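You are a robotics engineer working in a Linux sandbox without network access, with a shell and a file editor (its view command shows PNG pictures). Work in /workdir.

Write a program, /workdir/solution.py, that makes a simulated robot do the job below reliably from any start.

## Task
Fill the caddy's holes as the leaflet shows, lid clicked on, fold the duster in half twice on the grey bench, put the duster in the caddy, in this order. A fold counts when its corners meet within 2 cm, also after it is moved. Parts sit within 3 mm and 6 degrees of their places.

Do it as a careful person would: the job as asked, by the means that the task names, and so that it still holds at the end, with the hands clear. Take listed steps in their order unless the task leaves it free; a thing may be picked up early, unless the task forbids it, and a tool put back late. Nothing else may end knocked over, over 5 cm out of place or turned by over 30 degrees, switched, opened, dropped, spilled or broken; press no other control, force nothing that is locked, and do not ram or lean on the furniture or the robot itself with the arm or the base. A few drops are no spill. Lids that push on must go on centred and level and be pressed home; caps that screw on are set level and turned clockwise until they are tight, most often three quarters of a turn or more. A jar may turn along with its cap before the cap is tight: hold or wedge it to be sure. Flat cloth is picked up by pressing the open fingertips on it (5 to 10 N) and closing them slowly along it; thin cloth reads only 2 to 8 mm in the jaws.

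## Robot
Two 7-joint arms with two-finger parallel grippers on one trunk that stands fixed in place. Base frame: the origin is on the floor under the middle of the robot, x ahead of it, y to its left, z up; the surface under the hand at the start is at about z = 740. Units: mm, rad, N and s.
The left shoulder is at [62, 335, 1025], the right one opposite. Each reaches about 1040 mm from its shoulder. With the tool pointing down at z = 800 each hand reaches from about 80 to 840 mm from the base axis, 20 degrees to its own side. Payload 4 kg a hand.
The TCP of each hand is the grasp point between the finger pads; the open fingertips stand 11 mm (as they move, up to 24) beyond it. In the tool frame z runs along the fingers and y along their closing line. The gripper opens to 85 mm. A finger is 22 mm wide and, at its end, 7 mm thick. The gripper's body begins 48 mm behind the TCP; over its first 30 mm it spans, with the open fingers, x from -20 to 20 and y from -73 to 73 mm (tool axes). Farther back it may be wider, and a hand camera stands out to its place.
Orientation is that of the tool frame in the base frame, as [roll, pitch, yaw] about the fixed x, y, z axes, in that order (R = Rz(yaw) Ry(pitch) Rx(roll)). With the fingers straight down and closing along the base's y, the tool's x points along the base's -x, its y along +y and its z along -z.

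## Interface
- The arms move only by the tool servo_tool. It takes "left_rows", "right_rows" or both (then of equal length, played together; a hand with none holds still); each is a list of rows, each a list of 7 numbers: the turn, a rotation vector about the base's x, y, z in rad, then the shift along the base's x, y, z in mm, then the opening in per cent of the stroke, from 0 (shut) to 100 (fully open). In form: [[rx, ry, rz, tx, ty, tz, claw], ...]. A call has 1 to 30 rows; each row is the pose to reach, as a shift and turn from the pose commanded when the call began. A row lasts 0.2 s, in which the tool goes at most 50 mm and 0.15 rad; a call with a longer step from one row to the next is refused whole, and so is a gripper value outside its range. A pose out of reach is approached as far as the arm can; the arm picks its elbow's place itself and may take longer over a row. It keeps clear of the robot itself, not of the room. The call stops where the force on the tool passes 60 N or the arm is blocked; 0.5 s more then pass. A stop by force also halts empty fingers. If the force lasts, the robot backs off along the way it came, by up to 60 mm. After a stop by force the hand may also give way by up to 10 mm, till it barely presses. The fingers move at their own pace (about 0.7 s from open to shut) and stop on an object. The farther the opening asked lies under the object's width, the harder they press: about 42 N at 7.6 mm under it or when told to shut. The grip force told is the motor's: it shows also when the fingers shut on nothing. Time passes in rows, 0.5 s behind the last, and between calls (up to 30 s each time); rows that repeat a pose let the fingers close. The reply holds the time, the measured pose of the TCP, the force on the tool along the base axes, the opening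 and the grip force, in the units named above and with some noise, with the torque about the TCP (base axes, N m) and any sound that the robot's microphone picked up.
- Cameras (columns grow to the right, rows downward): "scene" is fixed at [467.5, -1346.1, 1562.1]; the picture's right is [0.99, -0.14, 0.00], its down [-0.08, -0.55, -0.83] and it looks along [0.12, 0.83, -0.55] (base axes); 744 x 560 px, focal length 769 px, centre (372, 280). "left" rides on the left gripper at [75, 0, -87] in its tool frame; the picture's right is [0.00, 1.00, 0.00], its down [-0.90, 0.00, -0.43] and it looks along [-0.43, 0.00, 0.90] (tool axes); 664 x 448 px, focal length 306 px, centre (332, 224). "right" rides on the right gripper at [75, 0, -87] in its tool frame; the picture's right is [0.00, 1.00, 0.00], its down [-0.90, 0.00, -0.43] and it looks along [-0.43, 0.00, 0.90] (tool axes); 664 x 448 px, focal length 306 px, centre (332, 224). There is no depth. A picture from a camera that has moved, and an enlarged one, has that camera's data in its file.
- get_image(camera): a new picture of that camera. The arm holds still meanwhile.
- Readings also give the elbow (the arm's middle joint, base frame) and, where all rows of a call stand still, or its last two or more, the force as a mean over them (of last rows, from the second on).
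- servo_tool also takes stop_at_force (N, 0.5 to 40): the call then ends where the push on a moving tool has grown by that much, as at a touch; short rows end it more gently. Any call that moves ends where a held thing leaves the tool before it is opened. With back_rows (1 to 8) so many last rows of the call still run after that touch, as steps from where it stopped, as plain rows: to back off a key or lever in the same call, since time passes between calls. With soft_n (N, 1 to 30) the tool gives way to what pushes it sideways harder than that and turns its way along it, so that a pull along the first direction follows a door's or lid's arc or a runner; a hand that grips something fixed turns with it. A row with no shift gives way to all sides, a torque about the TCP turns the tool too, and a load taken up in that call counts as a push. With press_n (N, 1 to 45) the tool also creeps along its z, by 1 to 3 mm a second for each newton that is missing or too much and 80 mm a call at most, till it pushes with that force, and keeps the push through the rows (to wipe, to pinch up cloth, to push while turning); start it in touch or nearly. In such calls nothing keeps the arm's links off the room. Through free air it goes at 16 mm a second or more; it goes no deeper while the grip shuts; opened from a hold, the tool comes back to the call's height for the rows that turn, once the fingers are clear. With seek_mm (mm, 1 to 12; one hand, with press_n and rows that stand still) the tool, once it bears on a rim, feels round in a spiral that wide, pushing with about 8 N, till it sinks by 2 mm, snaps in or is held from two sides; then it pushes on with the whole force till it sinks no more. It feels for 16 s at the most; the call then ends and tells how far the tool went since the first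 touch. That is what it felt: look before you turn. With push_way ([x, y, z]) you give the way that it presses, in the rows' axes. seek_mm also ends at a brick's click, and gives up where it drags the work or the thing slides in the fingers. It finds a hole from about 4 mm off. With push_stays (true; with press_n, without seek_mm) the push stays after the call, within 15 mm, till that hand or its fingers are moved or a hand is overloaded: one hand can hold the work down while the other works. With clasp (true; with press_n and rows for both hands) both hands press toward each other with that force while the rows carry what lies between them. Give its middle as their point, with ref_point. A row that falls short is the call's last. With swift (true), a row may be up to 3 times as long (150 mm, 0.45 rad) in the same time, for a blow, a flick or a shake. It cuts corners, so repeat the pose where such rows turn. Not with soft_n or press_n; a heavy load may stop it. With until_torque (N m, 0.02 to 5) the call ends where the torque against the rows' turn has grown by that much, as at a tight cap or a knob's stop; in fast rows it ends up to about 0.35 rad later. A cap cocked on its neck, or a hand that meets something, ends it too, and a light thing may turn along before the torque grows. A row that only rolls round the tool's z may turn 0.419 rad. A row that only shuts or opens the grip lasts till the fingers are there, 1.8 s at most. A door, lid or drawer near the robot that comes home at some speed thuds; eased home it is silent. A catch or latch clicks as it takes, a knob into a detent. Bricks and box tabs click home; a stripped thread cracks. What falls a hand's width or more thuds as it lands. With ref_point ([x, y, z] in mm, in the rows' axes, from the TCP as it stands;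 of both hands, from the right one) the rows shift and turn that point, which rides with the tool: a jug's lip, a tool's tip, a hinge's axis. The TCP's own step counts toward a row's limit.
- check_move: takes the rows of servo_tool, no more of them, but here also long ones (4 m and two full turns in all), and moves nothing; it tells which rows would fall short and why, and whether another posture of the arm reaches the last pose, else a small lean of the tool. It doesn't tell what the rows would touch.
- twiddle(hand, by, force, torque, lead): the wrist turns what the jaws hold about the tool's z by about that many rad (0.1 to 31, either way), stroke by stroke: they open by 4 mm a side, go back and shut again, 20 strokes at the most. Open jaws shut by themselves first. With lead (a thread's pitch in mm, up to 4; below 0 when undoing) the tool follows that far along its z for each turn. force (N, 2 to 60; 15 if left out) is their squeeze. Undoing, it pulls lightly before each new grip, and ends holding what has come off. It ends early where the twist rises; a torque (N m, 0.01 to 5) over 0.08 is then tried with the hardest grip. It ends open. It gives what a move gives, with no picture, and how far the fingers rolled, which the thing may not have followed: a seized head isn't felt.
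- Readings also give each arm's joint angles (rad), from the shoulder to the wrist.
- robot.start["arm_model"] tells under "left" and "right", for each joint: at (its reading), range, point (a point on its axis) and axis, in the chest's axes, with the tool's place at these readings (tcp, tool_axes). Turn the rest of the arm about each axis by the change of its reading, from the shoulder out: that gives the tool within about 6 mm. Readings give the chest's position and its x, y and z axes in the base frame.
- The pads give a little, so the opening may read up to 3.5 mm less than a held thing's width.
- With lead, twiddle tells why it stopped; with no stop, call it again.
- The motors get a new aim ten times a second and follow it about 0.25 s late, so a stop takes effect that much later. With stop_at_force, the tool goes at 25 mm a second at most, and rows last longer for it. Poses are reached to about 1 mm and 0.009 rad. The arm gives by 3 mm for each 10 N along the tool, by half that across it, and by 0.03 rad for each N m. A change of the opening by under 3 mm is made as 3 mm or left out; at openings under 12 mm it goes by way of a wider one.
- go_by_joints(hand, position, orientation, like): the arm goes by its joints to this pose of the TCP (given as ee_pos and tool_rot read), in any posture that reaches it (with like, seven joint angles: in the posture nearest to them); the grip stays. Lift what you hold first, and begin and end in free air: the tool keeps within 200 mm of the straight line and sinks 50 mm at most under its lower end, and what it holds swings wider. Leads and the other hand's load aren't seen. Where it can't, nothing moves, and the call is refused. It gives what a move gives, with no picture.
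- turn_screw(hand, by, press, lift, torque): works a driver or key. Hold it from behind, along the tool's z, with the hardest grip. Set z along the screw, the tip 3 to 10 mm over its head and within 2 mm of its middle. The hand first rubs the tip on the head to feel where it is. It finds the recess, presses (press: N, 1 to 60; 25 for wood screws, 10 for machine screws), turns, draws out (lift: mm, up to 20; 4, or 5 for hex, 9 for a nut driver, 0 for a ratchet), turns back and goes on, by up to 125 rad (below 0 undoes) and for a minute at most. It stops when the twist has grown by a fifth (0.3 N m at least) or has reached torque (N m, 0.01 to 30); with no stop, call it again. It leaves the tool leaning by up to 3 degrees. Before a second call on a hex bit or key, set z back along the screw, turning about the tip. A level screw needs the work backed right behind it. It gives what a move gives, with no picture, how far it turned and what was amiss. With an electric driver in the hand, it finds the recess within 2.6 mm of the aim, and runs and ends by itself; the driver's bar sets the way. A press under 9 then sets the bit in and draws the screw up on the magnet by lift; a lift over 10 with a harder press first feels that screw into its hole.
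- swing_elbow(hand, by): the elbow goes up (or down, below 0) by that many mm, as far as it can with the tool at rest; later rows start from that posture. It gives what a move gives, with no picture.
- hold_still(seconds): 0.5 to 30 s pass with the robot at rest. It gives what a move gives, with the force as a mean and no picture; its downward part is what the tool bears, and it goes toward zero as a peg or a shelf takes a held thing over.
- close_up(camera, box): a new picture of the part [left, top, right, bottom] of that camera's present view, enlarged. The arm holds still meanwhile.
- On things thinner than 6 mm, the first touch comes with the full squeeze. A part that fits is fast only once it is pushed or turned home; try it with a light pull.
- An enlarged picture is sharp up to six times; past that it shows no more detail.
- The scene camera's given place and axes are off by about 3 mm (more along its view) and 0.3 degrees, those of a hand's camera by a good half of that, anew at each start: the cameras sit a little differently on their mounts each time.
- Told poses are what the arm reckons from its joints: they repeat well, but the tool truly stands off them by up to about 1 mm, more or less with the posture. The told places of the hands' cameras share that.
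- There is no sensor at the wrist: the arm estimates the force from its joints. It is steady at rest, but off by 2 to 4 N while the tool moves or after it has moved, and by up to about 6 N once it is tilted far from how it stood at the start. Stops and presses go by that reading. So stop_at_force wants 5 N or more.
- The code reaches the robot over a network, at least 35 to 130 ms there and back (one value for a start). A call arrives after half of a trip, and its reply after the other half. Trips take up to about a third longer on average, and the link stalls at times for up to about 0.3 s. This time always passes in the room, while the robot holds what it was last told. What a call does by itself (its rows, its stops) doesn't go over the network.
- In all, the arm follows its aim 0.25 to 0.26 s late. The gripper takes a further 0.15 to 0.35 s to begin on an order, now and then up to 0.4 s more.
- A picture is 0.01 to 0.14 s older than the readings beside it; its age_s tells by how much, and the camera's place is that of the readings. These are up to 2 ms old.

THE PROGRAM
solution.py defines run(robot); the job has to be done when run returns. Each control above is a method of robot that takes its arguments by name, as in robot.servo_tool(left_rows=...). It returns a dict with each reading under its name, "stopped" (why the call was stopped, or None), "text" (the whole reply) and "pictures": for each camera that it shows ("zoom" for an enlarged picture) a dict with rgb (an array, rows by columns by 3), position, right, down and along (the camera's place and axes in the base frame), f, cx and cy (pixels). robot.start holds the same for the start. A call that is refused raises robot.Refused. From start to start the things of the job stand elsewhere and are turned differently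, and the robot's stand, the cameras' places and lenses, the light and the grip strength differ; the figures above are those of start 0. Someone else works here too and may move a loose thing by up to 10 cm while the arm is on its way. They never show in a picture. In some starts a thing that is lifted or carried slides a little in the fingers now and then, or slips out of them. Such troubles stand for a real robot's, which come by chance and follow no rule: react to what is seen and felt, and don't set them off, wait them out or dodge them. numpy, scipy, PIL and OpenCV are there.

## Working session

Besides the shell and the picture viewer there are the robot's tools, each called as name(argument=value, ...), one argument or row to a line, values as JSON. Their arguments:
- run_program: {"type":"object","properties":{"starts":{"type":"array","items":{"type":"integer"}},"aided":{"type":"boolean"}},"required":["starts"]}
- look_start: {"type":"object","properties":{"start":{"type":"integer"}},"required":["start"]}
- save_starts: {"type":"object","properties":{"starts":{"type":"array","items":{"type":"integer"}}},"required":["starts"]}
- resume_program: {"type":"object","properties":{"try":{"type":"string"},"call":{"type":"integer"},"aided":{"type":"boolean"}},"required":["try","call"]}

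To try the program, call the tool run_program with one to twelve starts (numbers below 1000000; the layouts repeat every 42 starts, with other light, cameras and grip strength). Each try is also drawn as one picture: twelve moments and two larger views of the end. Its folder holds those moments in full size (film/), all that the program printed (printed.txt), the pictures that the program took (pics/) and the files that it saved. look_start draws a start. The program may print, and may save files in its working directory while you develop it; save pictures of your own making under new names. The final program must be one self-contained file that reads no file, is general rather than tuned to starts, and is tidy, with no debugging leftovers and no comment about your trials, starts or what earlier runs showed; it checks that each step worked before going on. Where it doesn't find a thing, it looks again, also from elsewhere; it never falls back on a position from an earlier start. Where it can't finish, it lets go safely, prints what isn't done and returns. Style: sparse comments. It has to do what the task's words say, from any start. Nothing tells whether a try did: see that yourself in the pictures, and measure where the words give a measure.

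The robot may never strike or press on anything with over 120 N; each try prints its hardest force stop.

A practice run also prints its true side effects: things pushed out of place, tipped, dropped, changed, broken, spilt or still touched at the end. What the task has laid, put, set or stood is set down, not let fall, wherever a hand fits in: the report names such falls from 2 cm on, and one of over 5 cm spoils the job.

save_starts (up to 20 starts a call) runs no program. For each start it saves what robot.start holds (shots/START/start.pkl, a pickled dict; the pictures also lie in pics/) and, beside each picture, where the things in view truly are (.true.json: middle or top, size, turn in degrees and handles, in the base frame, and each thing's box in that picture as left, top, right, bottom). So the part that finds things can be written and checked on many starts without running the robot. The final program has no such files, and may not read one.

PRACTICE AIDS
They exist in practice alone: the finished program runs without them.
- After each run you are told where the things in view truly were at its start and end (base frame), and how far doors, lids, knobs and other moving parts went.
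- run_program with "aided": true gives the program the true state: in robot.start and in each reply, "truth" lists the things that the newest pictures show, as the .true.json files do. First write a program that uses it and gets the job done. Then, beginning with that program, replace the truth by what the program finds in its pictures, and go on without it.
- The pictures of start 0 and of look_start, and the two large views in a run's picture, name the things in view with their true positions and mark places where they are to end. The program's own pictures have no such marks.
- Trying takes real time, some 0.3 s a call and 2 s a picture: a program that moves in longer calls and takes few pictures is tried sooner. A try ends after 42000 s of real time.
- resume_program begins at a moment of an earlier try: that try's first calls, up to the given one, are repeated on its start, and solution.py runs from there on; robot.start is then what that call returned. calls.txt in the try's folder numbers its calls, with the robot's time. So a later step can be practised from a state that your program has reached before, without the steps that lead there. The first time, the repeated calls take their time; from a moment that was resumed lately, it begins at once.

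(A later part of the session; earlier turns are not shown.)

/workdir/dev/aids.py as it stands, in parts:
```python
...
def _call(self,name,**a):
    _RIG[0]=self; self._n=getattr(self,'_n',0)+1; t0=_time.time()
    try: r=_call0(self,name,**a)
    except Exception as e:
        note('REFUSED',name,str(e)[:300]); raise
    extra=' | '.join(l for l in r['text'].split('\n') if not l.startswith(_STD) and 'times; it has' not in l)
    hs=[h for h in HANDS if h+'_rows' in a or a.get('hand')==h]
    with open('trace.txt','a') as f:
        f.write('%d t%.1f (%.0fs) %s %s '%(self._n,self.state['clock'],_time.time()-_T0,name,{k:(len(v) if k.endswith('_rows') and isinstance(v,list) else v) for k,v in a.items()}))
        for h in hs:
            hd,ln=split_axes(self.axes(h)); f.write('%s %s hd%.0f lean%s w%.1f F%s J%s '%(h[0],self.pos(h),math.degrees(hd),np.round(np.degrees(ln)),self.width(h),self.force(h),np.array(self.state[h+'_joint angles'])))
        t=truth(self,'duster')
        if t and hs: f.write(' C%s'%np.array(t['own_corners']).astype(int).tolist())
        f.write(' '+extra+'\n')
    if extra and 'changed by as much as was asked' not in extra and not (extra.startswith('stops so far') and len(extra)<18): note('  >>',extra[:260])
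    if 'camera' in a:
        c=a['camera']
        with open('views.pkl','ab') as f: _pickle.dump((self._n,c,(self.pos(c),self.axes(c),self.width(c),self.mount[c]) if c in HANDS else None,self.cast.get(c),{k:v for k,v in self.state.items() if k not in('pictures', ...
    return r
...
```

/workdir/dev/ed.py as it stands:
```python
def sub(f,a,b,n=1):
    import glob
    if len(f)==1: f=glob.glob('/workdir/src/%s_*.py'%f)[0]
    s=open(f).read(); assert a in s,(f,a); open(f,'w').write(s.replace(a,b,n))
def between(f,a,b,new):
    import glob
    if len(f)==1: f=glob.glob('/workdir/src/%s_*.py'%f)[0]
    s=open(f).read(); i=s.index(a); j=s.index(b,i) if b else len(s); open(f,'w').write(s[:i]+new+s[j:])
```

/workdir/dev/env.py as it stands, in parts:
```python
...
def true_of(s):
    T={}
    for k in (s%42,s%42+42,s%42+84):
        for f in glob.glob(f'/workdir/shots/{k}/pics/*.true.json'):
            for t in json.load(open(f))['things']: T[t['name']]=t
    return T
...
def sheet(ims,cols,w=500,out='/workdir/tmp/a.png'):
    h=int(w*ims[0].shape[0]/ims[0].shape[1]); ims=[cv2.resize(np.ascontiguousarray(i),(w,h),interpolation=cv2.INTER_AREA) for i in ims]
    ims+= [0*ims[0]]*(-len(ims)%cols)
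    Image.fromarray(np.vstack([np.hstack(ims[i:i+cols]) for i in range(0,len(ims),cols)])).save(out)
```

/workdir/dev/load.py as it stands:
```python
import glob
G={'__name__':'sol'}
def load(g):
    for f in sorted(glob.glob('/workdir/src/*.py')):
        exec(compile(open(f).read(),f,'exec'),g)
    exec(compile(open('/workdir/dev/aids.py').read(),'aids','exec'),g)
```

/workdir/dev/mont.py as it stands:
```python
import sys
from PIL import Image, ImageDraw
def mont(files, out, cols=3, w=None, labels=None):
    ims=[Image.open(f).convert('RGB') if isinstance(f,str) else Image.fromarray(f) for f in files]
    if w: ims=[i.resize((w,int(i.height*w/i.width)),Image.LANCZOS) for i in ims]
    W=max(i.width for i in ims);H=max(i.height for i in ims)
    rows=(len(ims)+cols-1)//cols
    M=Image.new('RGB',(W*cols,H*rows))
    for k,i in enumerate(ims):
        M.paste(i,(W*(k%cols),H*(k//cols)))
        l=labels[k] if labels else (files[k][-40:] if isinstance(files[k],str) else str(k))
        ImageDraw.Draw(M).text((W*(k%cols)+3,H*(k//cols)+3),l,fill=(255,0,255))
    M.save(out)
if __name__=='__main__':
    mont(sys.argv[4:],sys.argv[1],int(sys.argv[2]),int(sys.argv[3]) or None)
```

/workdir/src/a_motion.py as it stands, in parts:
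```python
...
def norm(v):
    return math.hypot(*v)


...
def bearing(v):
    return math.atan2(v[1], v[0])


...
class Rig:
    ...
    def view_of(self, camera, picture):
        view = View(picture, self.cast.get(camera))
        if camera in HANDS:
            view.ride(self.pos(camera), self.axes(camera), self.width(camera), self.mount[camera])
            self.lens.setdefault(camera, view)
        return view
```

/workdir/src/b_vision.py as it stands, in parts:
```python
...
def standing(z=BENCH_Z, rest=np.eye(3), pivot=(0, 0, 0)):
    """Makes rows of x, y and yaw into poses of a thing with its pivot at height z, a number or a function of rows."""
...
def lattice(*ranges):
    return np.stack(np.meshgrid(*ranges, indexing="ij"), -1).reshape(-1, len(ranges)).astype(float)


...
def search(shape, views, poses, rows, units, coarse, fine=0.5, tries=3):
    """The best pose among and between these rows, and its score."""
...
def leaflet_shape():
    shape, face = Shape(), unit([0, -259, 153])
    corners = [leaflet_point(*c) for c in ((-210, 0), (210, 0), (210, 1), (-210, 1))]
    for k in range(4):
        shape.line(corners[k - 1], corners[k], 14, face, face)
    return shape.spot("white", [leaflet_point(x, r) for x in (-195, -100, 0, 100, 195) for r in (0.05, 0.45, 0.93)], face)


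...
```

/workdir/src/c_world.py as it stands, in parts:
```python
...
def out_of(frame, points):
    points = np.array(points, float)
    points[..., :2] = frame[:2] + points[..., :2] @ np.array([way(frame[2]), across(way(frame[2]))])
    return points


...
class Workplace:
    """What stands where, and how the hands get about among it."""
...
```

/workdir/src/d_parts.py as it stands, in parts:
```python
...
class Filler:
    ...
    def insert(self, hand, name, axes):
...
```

```bash
cd /workdir; python3 - <<'E'
import sys; sys.path.insert(0,'dev')
from ed import *
sub('/workdir/dev/aids.py',"and 'times; it has' not in l)","and 'times; it has' not in l and not (l.startswith('hardest press') and l==getattr(self,'_hp',None)))\n    for l in r['text'].split('\\n'):\n        if l.startswith('hardest press'): self._hp=l")
E
grep -v ">> hardest" runs/015_start21/notes.txt | grep -n -i "lid\|rim\|press\|TROUB\|can" | head -70 | cut -c1-190; cat tmp/stub_stress.py; grep -n "hardest" runs/015_start21/notes.txt | awk '{print $1,$2,$(NF-1)}' | uniq -f2 | head
```

```text
4:[10 t12] spot can False [440.5 117.7   0. ] 0.48
6:[10 t12] spot lid False [435.4 243.9   0. ] 0.70
8:[13 t25] sight can [439.5 120.    0. ] 0.75 [-1.02  2.29  0.  ]
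9:[17 t32] grip can 51.50 39.50 [-0.24  0.87 -0.18]
10:[21 t41] slide can 1.75 0.71 TRUE(tool) [1.5 0.  1.1] tilt 90 pitch -0.5
11:[24 t46] LAID can
12:[29 t53] spot can False [ 480.6 -407.6    0. ] 0.07
13:[29 t53] spot can True [636.   16.7   5.9] 0.16
14:[34 t65] spot can False [484.3  91.6   0. ] 0.09
15:[34 t65] spot can True [489.9  86.5   5.3] 0.35
16:[34 t65] plan can [ inf 10.   3.6  inf  3.9  8.2  2.7  inf  inf 10.   3.5  inf  3.9  8.2  2.7  inf  inf 10.4  5.5  inf  3.8  8.2  3.1  inf] right False
17:[37 t74] sight can [490.3  86.1  -1. ] 0.31 [ 0.46 -0.39  0.  ]
18:[41 t81] grip can 51.20 35.00 [0.08 0.26 0.39]
19:[44 t86] slide can -0.75 0.71 TRUE(tool) [-0.2 -0.4  0.4] tilt 180 pitch 0.9
20:[47 t91] plan can [3.72 1.1 ] right True
21:[50 t99] sight can [480.9  99.6  -0.8] 0.52 [ 0.91 -0.42  0.  ]
22:[54 t107] grip can 51.20 39.90 [ 0.39  0.22 -0.01]
24:[55 t108] TROUBLE the can is not in the jaws
27:[62 t119] spot can False [476.4  95.2   0. ] 0.64
28:[62 t119] spot can True [628.   27.5   5.1] 0.06
29:[62 t119] plan can [3.7 1.1] right True
30:[65 t128] sight can [476.9  95.2   0. ] 0.57 [ 0.56 -0.01  0.  ]
31:[69 t135] grip can 51.50 39.20 [0.66 0.19 0.99]
32:[72 t139] slide can -0.25 0.51 TRUE(tool) [0.  0.1 0.2] tilt 180 pitch -0.0
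33:[73 t139] block can [ 0.   -0.38 -0.12  0.09] 0.72 [0.72]
34:[76 t144] entry can [-0.51 -0.1  -6.2 ] [ 0.8 -2.3  0.9]
35:[77 t145] home can [-0.31  0.2  -0.1 ] [ 1.7 -2.9  0.3]
36:[79 t149] plan lid [3.3  0.69] right True
37:[81 t153] sight lid [435.7 244.6   0. ] 0.71 [0.36 0.76 0.  ]
38:[85 t160] grip lid 53.30 39.60 [ 0.27 -0.78  0.31]
39:[88 t169]   >> the right upper arm leant on something, up to 45 N | hardest press of base, trunk or arm so far: 45 N
40:[89 t169] slide lid -0.50 0.66 TRUE(tool) [ 1.  -0.2  0.3] tilt 89 pitch 1.0
42:[90 t171]   >> the right upper arm leant on something, up to 45 N | hardest press of base, trunk or arm so far: 45 N
44:[91 t174]   >> the right upper arm leant on something, up to 45 N | hardest press of base, trunk or arm so far: 45 N
45:[92 t178]   >> the right upper arm leant on something, up to 45 N | hardest press of base, trunk or arm so far: 45 N
46:[93 t182]   >> the right upper arm leant on something, up to 47 N | hardest press of base, trunk or arm so far: 47 N
47:[94 t184]   >> the right upper arm leant on something, up to 45 N | hardest press of base, trunk or arm so far: 47 N
48:[95 t187]   >> the right upper arm leant on something, up to 44 N | hardest press of base, trunk or arm so far: 47 N
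49:[96 t189]   >> the right upper arm leant on something, up to 51 N | hardest press of base, trunk or arm so far: 51 N
50:[97 t190]   >> the right upper arm leant on something, up to 42 N | hardest press of base, trunk or arm so far: 51 N
51:[98 t194]   >> right hand out of reach, approached as far as the arm can: row 1 | hardest press of base, trunk or arm so far: 51 N
52:[101 t205] slide lid -1.50 0.54 TRUE(tool) [-0.5 -1.   0.7] tilt 179 pitch -0.0
53:[104 t210] plan lid [2.58 0.08] right True
54:[107 t218] sight lid [459.8 120.1   0. ] 0.63 [-0.19  0.06  0.  ]
55:[111 t225] grip lid 52.50 38.80 [-0.21 -0.56  0.19]
56:[114 t231] slide lid -2.75 0.56 TRUE(tool) [-0.6  0.1  0. ] tilt 90 pitch 1.0
57:[123 t258] slide lid -2.25 0.64 TRUE(tool) [ 0.7 -0.1 -2.1] tilt 0 pitch 0.0
58:[126 t263] plan lid [2.58 0.08] right True
59:[129 t271] sight lid [460.3 120.2   0. ] 0.73 [0.32 0.25 0.  ]
60:[133 t277] grip lid 52.80 34.60 [ 1.08 -0.25  0.19]
61:[136 t282] slide lid 0.00 0.64 TRUE(tool) [ 1.  -0.1 -0.6] tilt 0 pitch 0.0
62:[137 t282] rim [-0.23  0.06] 0.67
63:[140 t287] entry lid [ 0.86  0.63 -0.3 ] [-1.8 -1.2  9.1]
64:[142 t304]   >> the right tool went since the first touch: [-1.4, -0.4, -0.7] | hardest press of base, trunk or arm so far: 51 N
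65:[142 t304] home lid [-0.44  0.03  6.4 ] [ 3.8 -3.1  7.8]
66:[148 t315] press 8 [0.5  0.22 5.26] [ 0.1 -0.4  8.1] 
67:[149 t332]   >> the right tool went since the first touch: [-0.8, -0.9, -0.5] | hardest press of base, trunk or arm so far: 51 N
68:[150 t333] press 15 [-0.4  -1.28  4.36] [ 1.7 -1.1 15.9] 
69:[151 t334] press 22 [ 0.   -1.38  4.36] [-0.6 -1.5 23.1] 
70:[152 t336] press 30 [ 0.4  -1.78  4.06] [-1.5 -2.7 29.7] 
71:[153 t338] press 38 [ 0.5  -1.18  3.86] [-6.7 -2.8 39.4] 
72:[154 t340] press 45 [0.3  0.32 2.16] [-9.7 -0.3 42.6] 
73:[156 t343] TROUBLE the lid did not click on
74:[158 t344] sight lid [ 553.  -298.2   -2.6] 0.69 [-7.18 -5.78  0.  ]
76:[160 t346] plan lid [2.18 0.08] right True
77:[162 t349] sight lid [ 552.5 -296.1   -2.6] 0.67 [3.74 3.8  0.  ]
78:[166 t356] grip lid 54.30 39.10 [-0.07 -0.37  0.79]
79:[169 t359] slide lid -1.50 0.64 TRUE(tool) [ 2.6  0.6 -4.7] tilt 10 pitch 0.0
80:[170 t359] rim [2.53 2.1 ] 0.08
81:[170 t359] TROUBLE the open can is not where it was
import os; os.environ['OPENBLAS_NUM_THREADS']='1'
import sys; sys.path.insert(0,'/workdir/dev')
import load; load.load(globals())
def lay(f,name,yaw,k):
    p=f.place; spot=f.free_spots(name)[k]
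    goal=pose_of(resting(name,p.ground,True),at(spot,yaw))
    c,h,put,pick=cheapest([f.carry_plan(h,name,goal,p.parts[name],False,[sw],ps,tb) for h in HANDS for sw,ps,tb in ((math.pi,(0.9,1.05),-math.pi/2),(0.0,(-0.55,-0.7),math.pi/2))])
    if c==math.inf: return print('nolay',name)
    f.hand=h; p.park(OTHER[h]); f.pick(h,name,pick); f.set_down(h,name,goal,put); del p.parts[name]; note('LAID',name)
def run(robot):
    S=int(os.getcwd().split('start')[1].split('_')[0])
    place=Workplace(Rig(robot))
    place.find_parts(place.survey())
    f=Filler(place)
    for i,n in enumerate(PARTS):
        try:
            if S in (5,21,29,12):
                try:
                    if n=='lid': f.upside_down=True; f.advance(n); f.upside_down=True; f.advance(n)
                    else: lay(f,n,S+2.0*i,0)
                except Failed as e: print('prep',e); f.recover(n)
            f.fit(n)
        except Failed as e: print('FAILED',e)
    for h in HANDS: place.park(h)
    checkpoint(place,'filled')
39:[88 t169] 45
46:[93 t182] 47
49:[96 t189] 51
```

```bash
cd /workdir; sed -n '86,90p;112,115p' runs/015_start21/trace.txt | cut -c1-330
python3 - <<'E'
import json,glob
for s in (1,9,15,22,3,29):
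    T={}
    for f in glob.glob(f'/workdir/shots/{s}/pics/*.true.json'):
        for t in json.load(open(f))['things']: T[t['name']]=t
    print(s,{k:(v.get('centre') or v.get('top'),v.get('turn')) for k,v in T.items() if k not in ('blue polish can','can lid','white lime stick','red rouge bar','dabbing brush')})
print(T['duster'])
E
```

```text
86 t160.6 (140s) servo_tool {'right_rows': 2} r [434.8 241.2 785.1] hd60 lean[ 6. 10.] w53.3 F[ 0.1 -2.8 -1.8] J[ 0.8  1.  -0.4  1.1  0.5  0.9 -0.2]  C[[682, 242, 741], [663, 145, 741], [612, 3, 741], [648, 116, 756]] 
87 t168.1 (149s) servo_tool {'right_rows': 30} r [458.7 -21.3 925.8] hd89 lean[ 1. 99.] w53.3 F[ 4.1 -0.7 -6.1] J[-0.8  2.1 -1.6  1.9  0.5  0.5  1.5]  C[[682, 242, 741], [663, 145, 741], [612, 3, 741], [648, 116, 756]] 
88 t168.9 (150s) servo_tool {'right_rows': 1} r [461.2 -25.3 927.3] hd91 lean[  0. 101.] w53.3 F[ 4.8 -0.9 -6.7] J[-0.8  2.1 -1.6  1.9  0.5  0.5  1.5]  C[[682, 242, 741], [663, 145, 741], [612, 3, 741], [648, 116, 756]] the right upper arm leant on something, up to 45 N | hardest press of base, trunk or arm so far: 45 N
89 t168.9 (151s) close_up {'camera': 'right', 'box': [152, 156, 510, 397]}  
90 t171.2 (154s) swing_elbow {'hand': 'left', 'by': 6.1132242182084156} l [384.4 510.1 949.6] hd0 lean[0. 0.] w85.3 F[-1.1  0.6 -1.3] J[-0.9  0.3 -0.5  1.9  0.2  1.   0.3]  C[[682, 242, 741], [663, 145, 741], [612, 3, 741], [648, 116, 756]] the right upper arm leant on something, up to 45 N | hardest press of base, trunk or arm 
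112 t226.0 (206s) servo_tool {'right_rows': 2} r [459.3 119.1 785.1] hd45 lean[-0.  0.] w52.5 F[ 0.4 -3.2 -2.4] J[ 0.9  0.9  0.2  1.2 -0.2  1.   0. ]  C[[682, 242, 741], [663, 145, 741], [612, 3, 741], [648, 116, 756]] hardest press of base, trunk or arm so far: 51 N
113 t231.0 (212s) servo_tool {'right_rows': 21} r [460.8 -22.4 929. ] hd90 lean[ 0. 90.] w52.5 F[ 3.5 -0.4 -7.5] J[-0.8  1.7 -1.4  2.  -0.1  0.4  1.9]  C[[682, 242, 741], [663, 145, 741], [612, 3, 741], [648, 116, 756]] hardest press of base, trunk or arm so far: 51 N
114 t231.0 (213s) close_up {'camera': 'right', 'box': [150, 156, 512, 400]}  
115 t235.6 (218s) servo_tool {'left_rows': 15} l [460.8 100.3 929.9] hd-0 lean[  0. -90.] w73.3 F[-2.   1.2  1.1] J[-0.2  1.  -0.   2.  -1.4  1.6  1.4]  C[[682, 242, 741], [663, 145, 741], [612, 3, 741], [648, 116, 756]] hardest press of base, trunk or arm so far: 51 N
1 {'wooden caddy': ([483.0, -292.0, 757.0], None), 'duster': ([529.0, 172.0, 762.0], None), 'grey bench': ([575.0, -130.0, 740.0], None), 'caddy': ([504.0, -328.0, 746.0], None), 'leaflet': ([790.0, -214.0, 873.0], None)}
9 {'wooden caddy': ([483.0, -251.0, 757.0], None), 'duster': ([532.0, 301.0, 761.0], None), 'grey bench': ([575.0, -30.0, 740.0], None), 'caddy': ([525.0, -249.0, 746.0], None), 'leaflet': ([817.0, -118.0, 873.0], None)}
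15 {'wooden caddy': ([711.0, -285.0, 757.0], None), 'duster': ([773.0, 145.0, 757.0], None), 'grey bench': ([825.0, -130.0, 740.0], None), 'caddy': ([671.0, -297.0, 746.0], None)}
22 {'wooden caddy': ([648.0, -244.0, 757.0], None), 'duster': ([647.0, 411.0, 761.0], None), 'grey bench': ([725.0, 70.0, 740.0], None), 'caddy': ([640.0, -285.0, 746.0], None), 'leaflet': ([866.0, 181.0, 873.0], None)}
3 {'wooden caddy': ([450.0, -322.0, 757.0], None), 'duster': ([559.0, 255.0, 759.0], None), 'grey bench': ([575.0, -80.0, 740.0], None), 'caddy': ([488.0, -303.0, 746.0], None), 'leaflet': ([801.0, 1.0, 873.0], None)}
29 {'wooden caddy': ([512.0, -475.0, 757.0], None), 'duster': ([606.0, 173.0, 757.0], None), 'grey bench': ([625.0, -180.0, 740.0], None), 'caddy': ([492.0, -439.0, 746.0], None), 'leaflet': ([817.0, -178.0, 873.0], None)}
{'name': 'duster', 'centre': [606.0, 173.0, 757.0], 'corners': [[624.0, 298.0, 741.0], [576.0, 286.0, 769.0], [544.0, 34.0, 741.0], [596.0, 20.0, 741.0]], 'top_z': 801.0, 'own_corners': [[640.0, 261.0, 741.0], [615.0, 169.0, 741.0], [561.0, 26.0, 741.0], [699.0, 137.0, 741.0]], 'lies_open': 0.23, 'box': [313, 142, 515, 243]}
```

```bash
cd /workdir; ls runs/011_start29 runs/011_start29/pics | head -60; tail -20 runs/011_start29/trace.txt | cut -c1-300
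```

```text
runs/011_start29:
calls.txt
film
film.png
notes.txt
pics
printed.txt
solution.py
trace.txt
views.pkl

runs/011_start29/pics:
000_left.json
000_left.png
000_right.json
000_right.png
000_scene.json
000_scene.png
003_scene.json
003_scene.png
013_zoom.json
013_zoom.png
015_right.json
015_right.png
018_right.json
018_right.png
028_left.json
028_left.png
037_zoom.json
037_zoom.png
039_right.json
039_right.png
042_right.json
042_right.png
052_left.json
052_left.png
19 t51.8 (103s) servo_tool {'left_rows': 8} l [ 595.6  164.7 1079.3] hd0 lean[14.  0.] w85.1 F[-0.6  1.2 -1.3] J[ 0.7  0.5  0.6  1.2 -0.2  1.3 -0.2]  C[[684, 43, 753], [565, 72, 741], [571, 237, 741], [631, 233, 755]] 
20 t51.8 (103s) get_image {'camera': 'left'}  
21 t54.1 (104s) servo_tool {'left_rows': 8} l [669.6  69.3 848.9] hd0 lean[-0. -0.] w44.5 F[-0.9 -1.5  1.9] J[ 0.6  1.   0.4  0.8 -0.4  1.3 -0.2]  C[[684, 43, 753], [565, 72, 741], [571, 237, 741], [631, 233, 755]] 
22 t55.7 (106s) servo_tool {'left_rows': 5} l [669.5  69.3 775.4] hd0 lean[ 0. -0.] w44.5 F[-0.3 -0.7 -0.3] J[ 0.6  1.1  0.4  0.9 -0.4  1.2 -0.2]  C[[684, 43, 753], [565, 72, 741], [571, 237, 741], [631, 233, 755]] 
23 t56.9 (108s) servo_tool {'left_rows': 3} l [669.4  69.5 764.2] hd-0 lean[-0. -0.] w44.5 F[-1.1 -0.8  2.2] J[ 0.6  1.1  0.4  0.9 -0.4  1.2 -0.2]  C[[684, 43, 749], [565, 72, 741], [571, 237, 741], [631, 233, 755]] 
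24 t60.9 (118s) servo_tool {'left_rows': 10, 'press_n': 6} l [670.9  69.3 766.2] hd-0 lean[ 0. -0.] w1.6 F[ 0.  -1.5  6.1] J[ 0.5  1.1  0.4  0.9 -0.4  1.2 -0.2]  C[[685, 69, 741], [559, 66, 741], [575, 230, 741], [634, 219, 754]] 
25 t65.0 (128s) servo_tool {'left_rows': 18} l [ 574.4  -50.6 1225.7] hd0 lean[ 41. -31.] w1.6 F[1.6 1.1 0.8] J[ 1.   0.2  0.4  1.4 -0.2  0.6 -0.5]  C[[601, -60, 1219], [614, -110, 949], [554, -54, 814], [626, -98, 951]] 
26 t66.6 (131s) hold_still {'seconds': 1}  
27 t66.6 (132s) close_up {'camera': 'scene', 'box': [0, 0, 578, 428]}  
28 t69.4 (137s) servo_tool {'right_rows': 17} r [ 377.4 -349.1  961.2] hd7 lean[34. 11.] w85.1 F[0.3 0.9 1.3] J[ 0.1 -0.2  0.5  2.5 -0.9  0.4  1.4]  C[[601, -59, 1219], [604, -105, 948], [551, -38, 814], [617, -96, 950]] right hand out of reach, approached as far as the arm can: row 8 (row 8: joint 
29 t69.4 (137s) get_image {'camera': 'right'}  
30 t74.5 (146s) servo_tool {'right_rows': 22} r [ 526.8 -281.2  976.3] hd75 lean[23. 83.] w85.1 F[0.  2.5 1.1] J[-0.5  0.9  0.2  1.8 -1.3  1.7  2.8]  C[[601, -59, 1219], [607, -104, 948], [551, -41, 814], [619, -95, 950]] 
31 t74.5 (147s) get_image {'camera': 'right'}  
32 t80.4 (158s) servo_tool {'right_rows': 26} r [ 384.6 -510.5  950.5] hd0 lean[-0. -0.] w85.1 F[0.7 1.5 1.6] J[ 0.2  0.4  1.   1.9 -0.3  1.1  0.9]  C[[601, -60, 1219], [607, -104, 948], [551, -42, 814], [619, -94, 950]] 
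33 t86.6 (173s) servo_tool {'left_rows': 28} l [575.9 380.9 789.8] hd-0 lean[-0. -0.] w1.6 F[-0.2 -0.9  0.9] J[ 0.2  0.8  0.4  1.6 -0.4  0.8  0.5]  C[[590, 381, 764], [628, 216, 741], [499, 19, 741], [672, 137, 741]] 
34 t87.4 (175s) servo_tool {'left_rows': 1} l [576.2 380.1 770.7] hd-0 lean[-0. -0.] w1.6 F[-0.6 -1.5  4.5] J[ 0.1  0.8  0.4  1.6 -0.4  0.8  0.5]  C[[591, 380, 746], [629, 216, 741], [498, 20, 741], [672, 138, 741]] 
35 t89.7 (180s) servo_tool {'left_rows': 5} l [575.5 380.3 769.3] hd-0 lean[-0. -0.] w50.6 F[-1.1 -1.6 -0.5] J[ 0.1  0.8  0.4  1.6 -0.4  0.8  0.5]  C[[587, 365, 764], [629, 216, 741], [499, 19, 741], [672, 138, 741]] 
36 t90.9 (182s) servo_tool {'left_rows': 3} l [575.5 380.9 850.7] hd-0 lean[-0. -0.] w85.1 F[-0.5 -0.3 -0.6] J[ 0.2  0.7  0.5  1.5 -0.4  1.   0.4]  C[[608, 391, 764], [629, 216, 741], [499, 20, 741], [672, 138, 741]] 
37 t93.3 (184s) servo_tool {'left_rows': 9} l [ 595.9  164.  1079.3] hd-0 lean[14. -0.] w85.1 F[-1.5 -1.1  1.2] J[ 0.7  0.5  0.5  1.2 -0.2  1.3 -0.2]  C[[609, 392, 764], [629, 216, 741], [499, 20, 741], [672, 138, 741]] 
38 t93.3 (185s) get_image {'camera': 'left'}  
```

```bash
cd /workdir; cd runs/011_start29/pics; python3 /workdir/dev/mont.py /workdir/tmp/m.png 3 560 000_left.png 013_zoom.png 018_right.png 028_left.png 037_zoom.png 042_right.png 052_left.png ../../011_start21/pics/052_left.png ../../011_start5/pics/052_left.png; cat ../solution.py
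```

```text
import os; os.environ['OPENBLAS_NUM_THREADS']='1'
import sys; sys.path.insert(0,'/workdir/dev')
import load; load.load(globals())
def pinch(rig,h,p,axes,w=44):
    rig.move(h,at(p,850),axes,claw=w)
    rig.move(h,at(p,775),axes,speed=80)
    rig.move(h,at(p,763.5),axes,speed=20)
    rig.jaws({h:0},8,press_n=6)
    note('pinch',rig.pos(h),rig.width(h),corners(rig))
def run(robot):
    rig=Rig(robot)
    rig.move('right',*PARK['right'])
    rig.look('scene')
    c=corners(rig); mid=np.array(truth(rig,'duster')['centre'])
    X=mid[0]-30
    L='left'
    def hang_and_lay(y0,y1,tag):
        p=rig.pos(L)
        rig.follow({L:[(at(p,900),None),(np.array([X,y0,1230]),leaning(0.0,0.9*unit([X-60,y0-330])))]},speed=150)
        rig.call('hold_still',seconds=1)
        zoom_scene(rig,rig.pos(L)-220*UP,300)
        note('hang',tag,rig.pos(L)+20*rig.axes(L)[:,2],corners(rig))
        p=rig.pos(L)+20*rig.axes(L)[:,2]
        for hd in (0.3,1.3):
            ax=tool_axes(hd,1.5)
            rig.move('right',at(p,960)-230*ax[:,2],ax)
            rig.look('right')
        rig.move('right',*PARK['right'])
        rig.follow({L:[(np.array([X,y0,1150]),leaning(0.0,0.7*unit([X-60,y0-330]))),(np.array([X,y1,790]),tool_axes(0))]},speed=120)
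        rig.move(L,at(rig.pos(L),770))
        rig.jaws({L:50},3)
        rig.move(L,at(rig.pos(L),850),claw=85)
        rig.move(L,np.array([X+20,(y0+y1)/2,1080]),tool_axes(0,0.25))
        rig.look(L)
        note('laid',tag,corners(rig),truth(rig,'duster')['lies_open'])
    pinch(rig,L,c[2][:2]+35*unit((mid-c[2])[:2]),tool_axes(0))
    hang_and_lay(-20,350,'a')
    c=corners(rig); mid=np.array(truth(rig,'duster')['centre']); k=np.argmin(c[:,1])
    pinch(rig,L,c[k][:2]+30*unit((mid-c[k])[:2]),tool_axes(0))
    hang_and_lay(-50,380,'b')Traceback (most recent call last):
  File "/workdir/dev/mont.py", line 15, in <module>
    mont(sys.argv[4:],sys.argv[1],int(sys.argv[2]),int(sys.argv[3]) or None)
    ~~~~^^^^^^^^^^^^^^^^^^^^^^^^^^^^^^^^^^^^^^^^^^^^^^^^^^^^^^^^^^^^^^^^^^^^
  File "/workdir/dev/mont.py", line 4, in mont
    ims=[Image.open(f).convert('RGB') if isinstance(f,str) else Image.fromarray(f) for f in files]
         ~~~~~~~~~~^^^
    fp = builtins.open(filename, "rb")
FileNotFoundError: [Errno 2] No such file or directory: '../../011_start21/pics/052_left.png'
```

View /workdir/tmp/m.png

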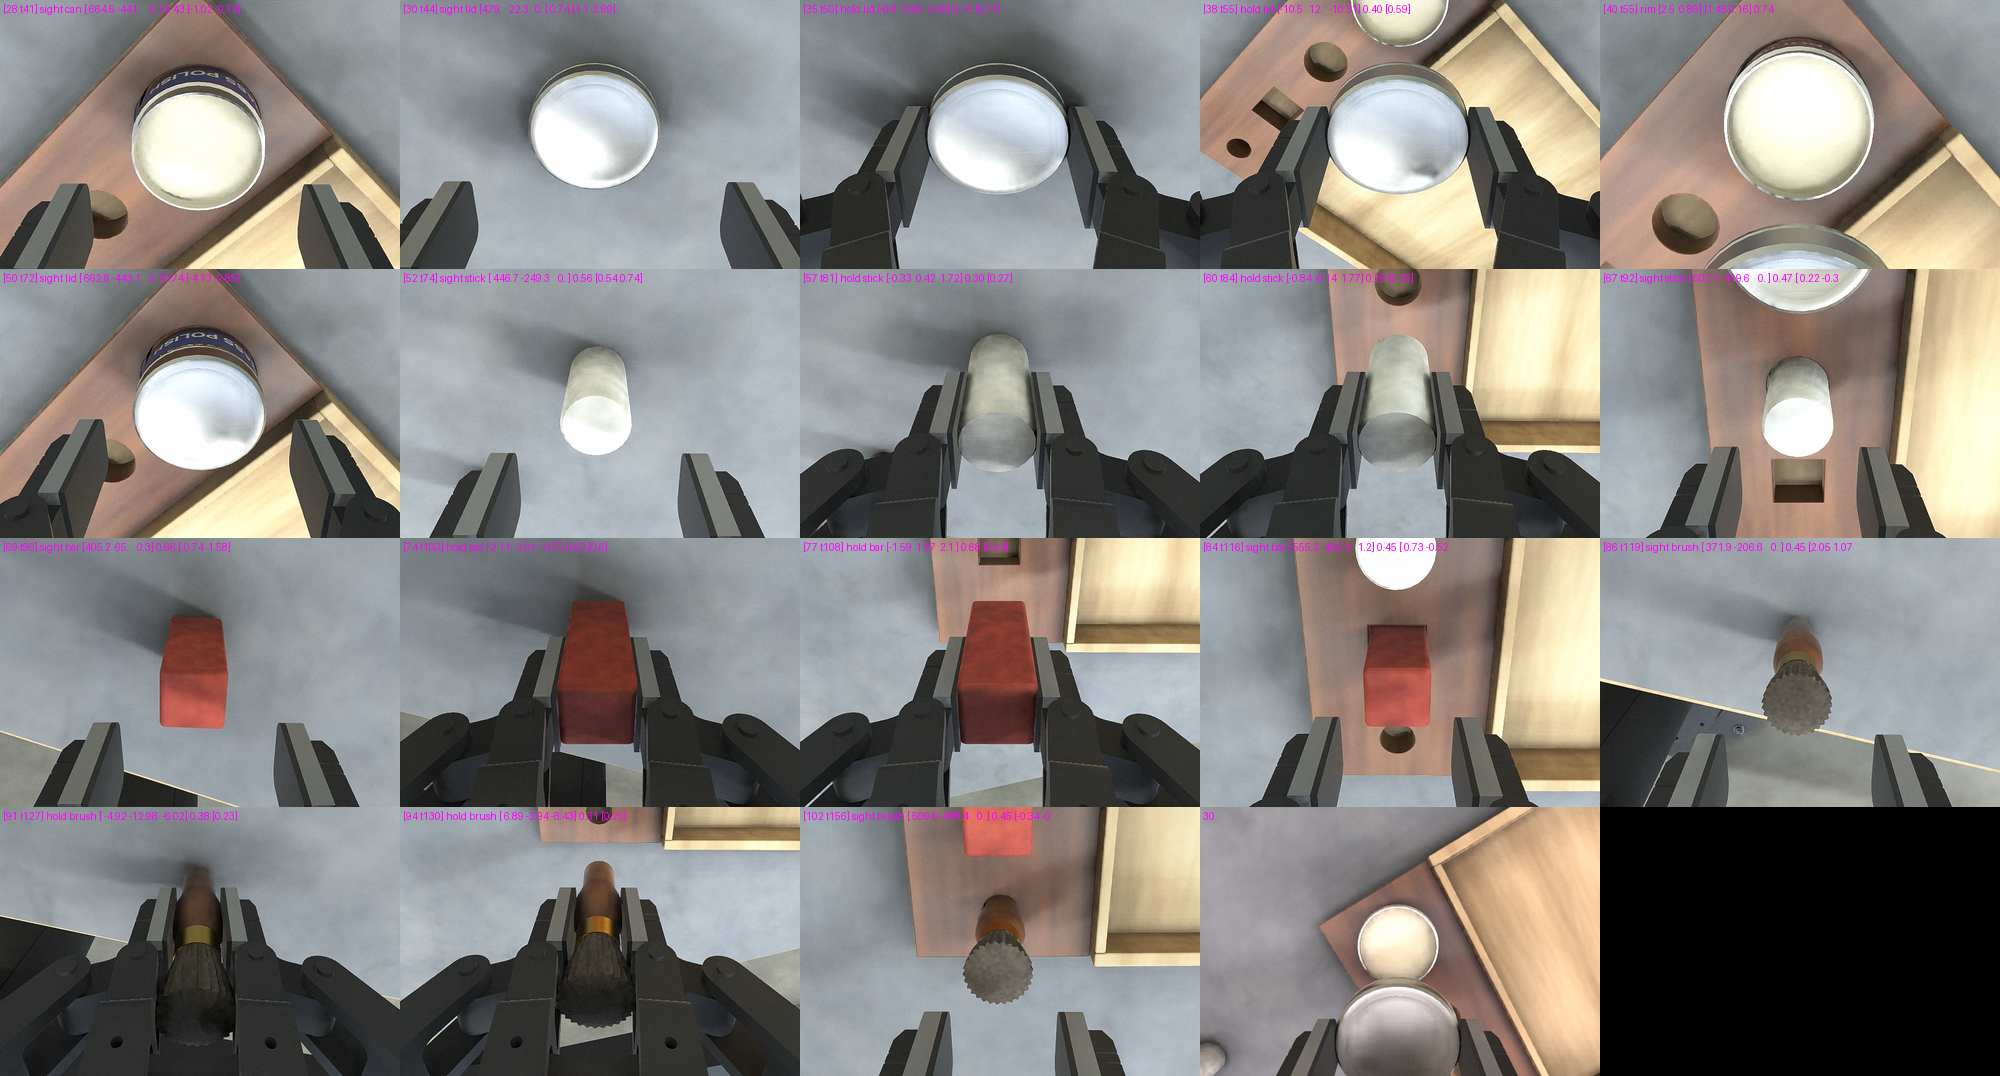

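```bash
cd /workdir; cd runs/011_start29/pics; python3 /workdir/dev/mont.py /workdir/tmp/m.png 3 500 000_left.png 018_right.png 028_left.png 037_zoom.png 042_right.png 052_left.png
```

```text
(no output)
```

View /workdir/tmp/m.png

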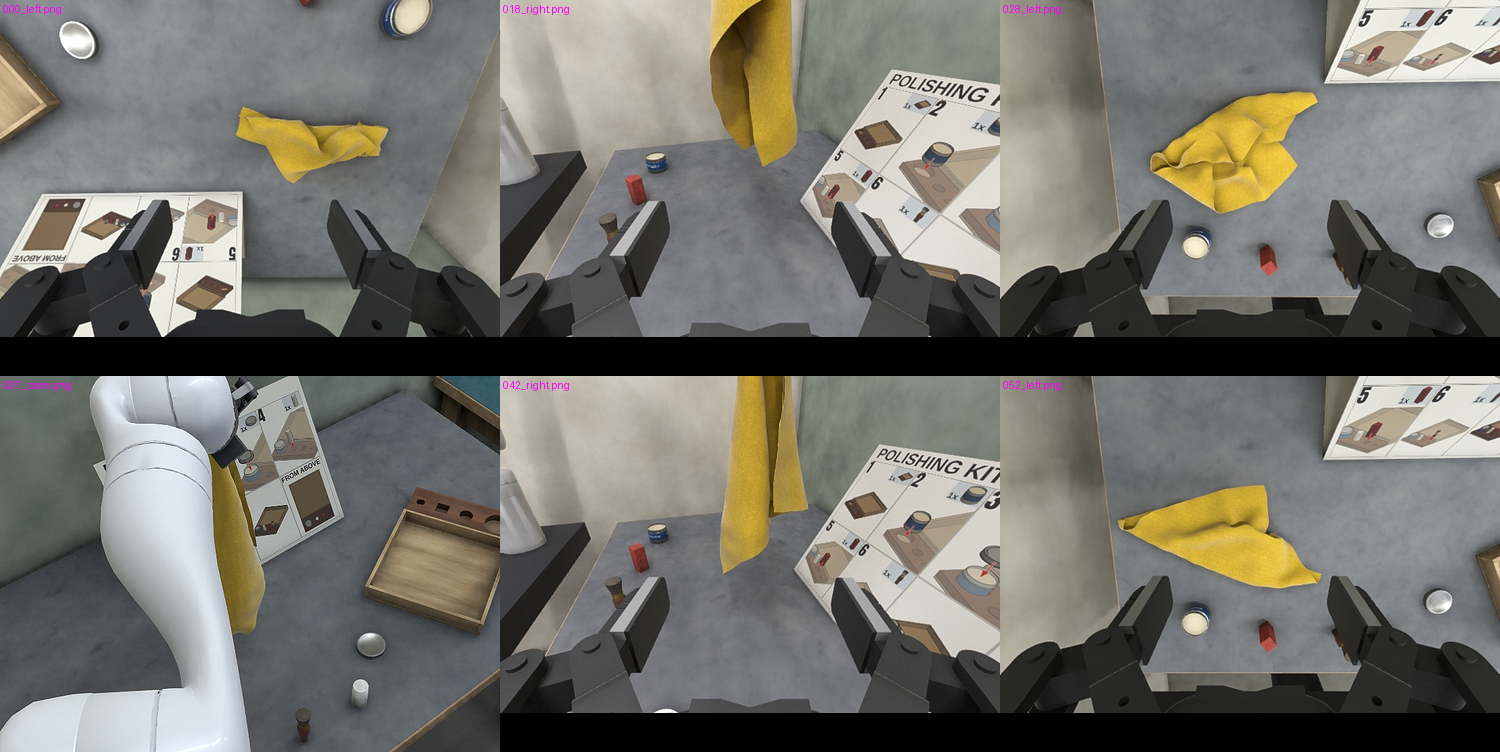

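```bash
cd /workdir; cat > tmp/lay.py <<'E'
exec(open('/workdir/dev/env.py').read())
import pickle
out={}
for s in range(42):
    st=pickle.load(open(f'/workdir/shots/{s}/start.pkl','rb'))
    class R: start=st
    rig=Rig(R); p=Workplace(rig); T=true_of(s)
    vs=[rig.view_of(c,st['pictures'][c]) for c in ('left','right','scene')]
    p.bench=np.r_[T['grey bench'].get('centre') or T['grey bench']['top']][:3]*[1,1,0]
    a=np.array(T['wooden caddy']['centre'][:2]); b=np.array((T['caddy'].get('centre') or T['caddy']['top'])[:2])
    p.caddy=at(a,bearing(b-a)-math.pi/2)
    rows=lattice(np.arange(0,320,20),np.arange(-440,440,20),np.arange(-2.17,-0.9,0.12))+p.bench
    if 'leaflet' in T: rows=rows[np.linalg.norm(rows[:,:2]-T['leaflet']['centre'][:2],axis=1)<45]
    p.leaflet,sc=search(leaflet_shape(),vs,standing(),rows,(1,1,0.005),10,2)
    out[s]=(p.bench,p.caddy,p.leaflet,np.array(T['duster']['centre']),{n:np.array(T[TN[n]]['centre']) for n in PARTS if TN[n] in T},np.array(T['duster']['corners']))
pickle.dump(out,open('/workdir/tmp/layouts.pkl','wb'))
E
python3 tmp/lay.py
cat >> dev/env.py <<'E'
def layout(s):
    b,c,l,d,parts,box=pickle.load(open('/workdir/tmp/layouts.pkl','rb'))[s%42]
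    p=Workplace(None); p.bench,p.caddy,p.leaflet=b,c,l; p.duster=d; p.start_parts=parts; p.box=box
    p.parts={n:(at(out_of(c,HOLES[n]),CADDY_FLOOR),np.eye(3)) for n in HOLES}
    return p
def plan_im(p,polys=(),label=''):
    im=np.full((200,300,3),255,np.uint8); f=lambda q:np.c_[160-np.array(q)[:,1]/6.2,195-np.array(q)[:,0]/6.2].astype(np.int32)
    R=lambda fr,a,b,c=None:out_of(fr,[(a,b),(-a,b),(-a,-b if c is None else c),(a,-b if c is None else c)])
    cv2.polylines(im,[f(R(p.bench,360,620))],True,(0,0,0)); cv2.fillPoly(im,[f(R(p.caddy,113,155))],(200,150,90)); cv2.fillPoly(im,[f(R(p.caddy,113,-71,-155))],(130,60,30)); cv2.fillPoly(im,[f(R(p.leaflet,210,100))],(150,150,255))
    cv2.fillPoly(im,[f(p.box)],(240,220,0))
    for q in f(list(p.start_parts.values())): cv2.circle(im,tuple(q.tolist()),3,(0,0,200),-1)
    for h in HANDS: cv2.circle(im,tuple(f([SHOULDER[h]])[0].tolist()),int(712/6.2),(0,180,0))
    for q in polys: cv2.polylines(im,[f(q)],True,(255,0,0))
    cv2.putText(im,label,(2,12),0,0.45,(255,0,255)); return im
E
python3 - <<'E'
exec(open('/workdir/dev/env.py').read())
sheet([plan_im(layout(s),label=str(s)) for s in range(42)],7,280)
E
```

```text
(no output)
```

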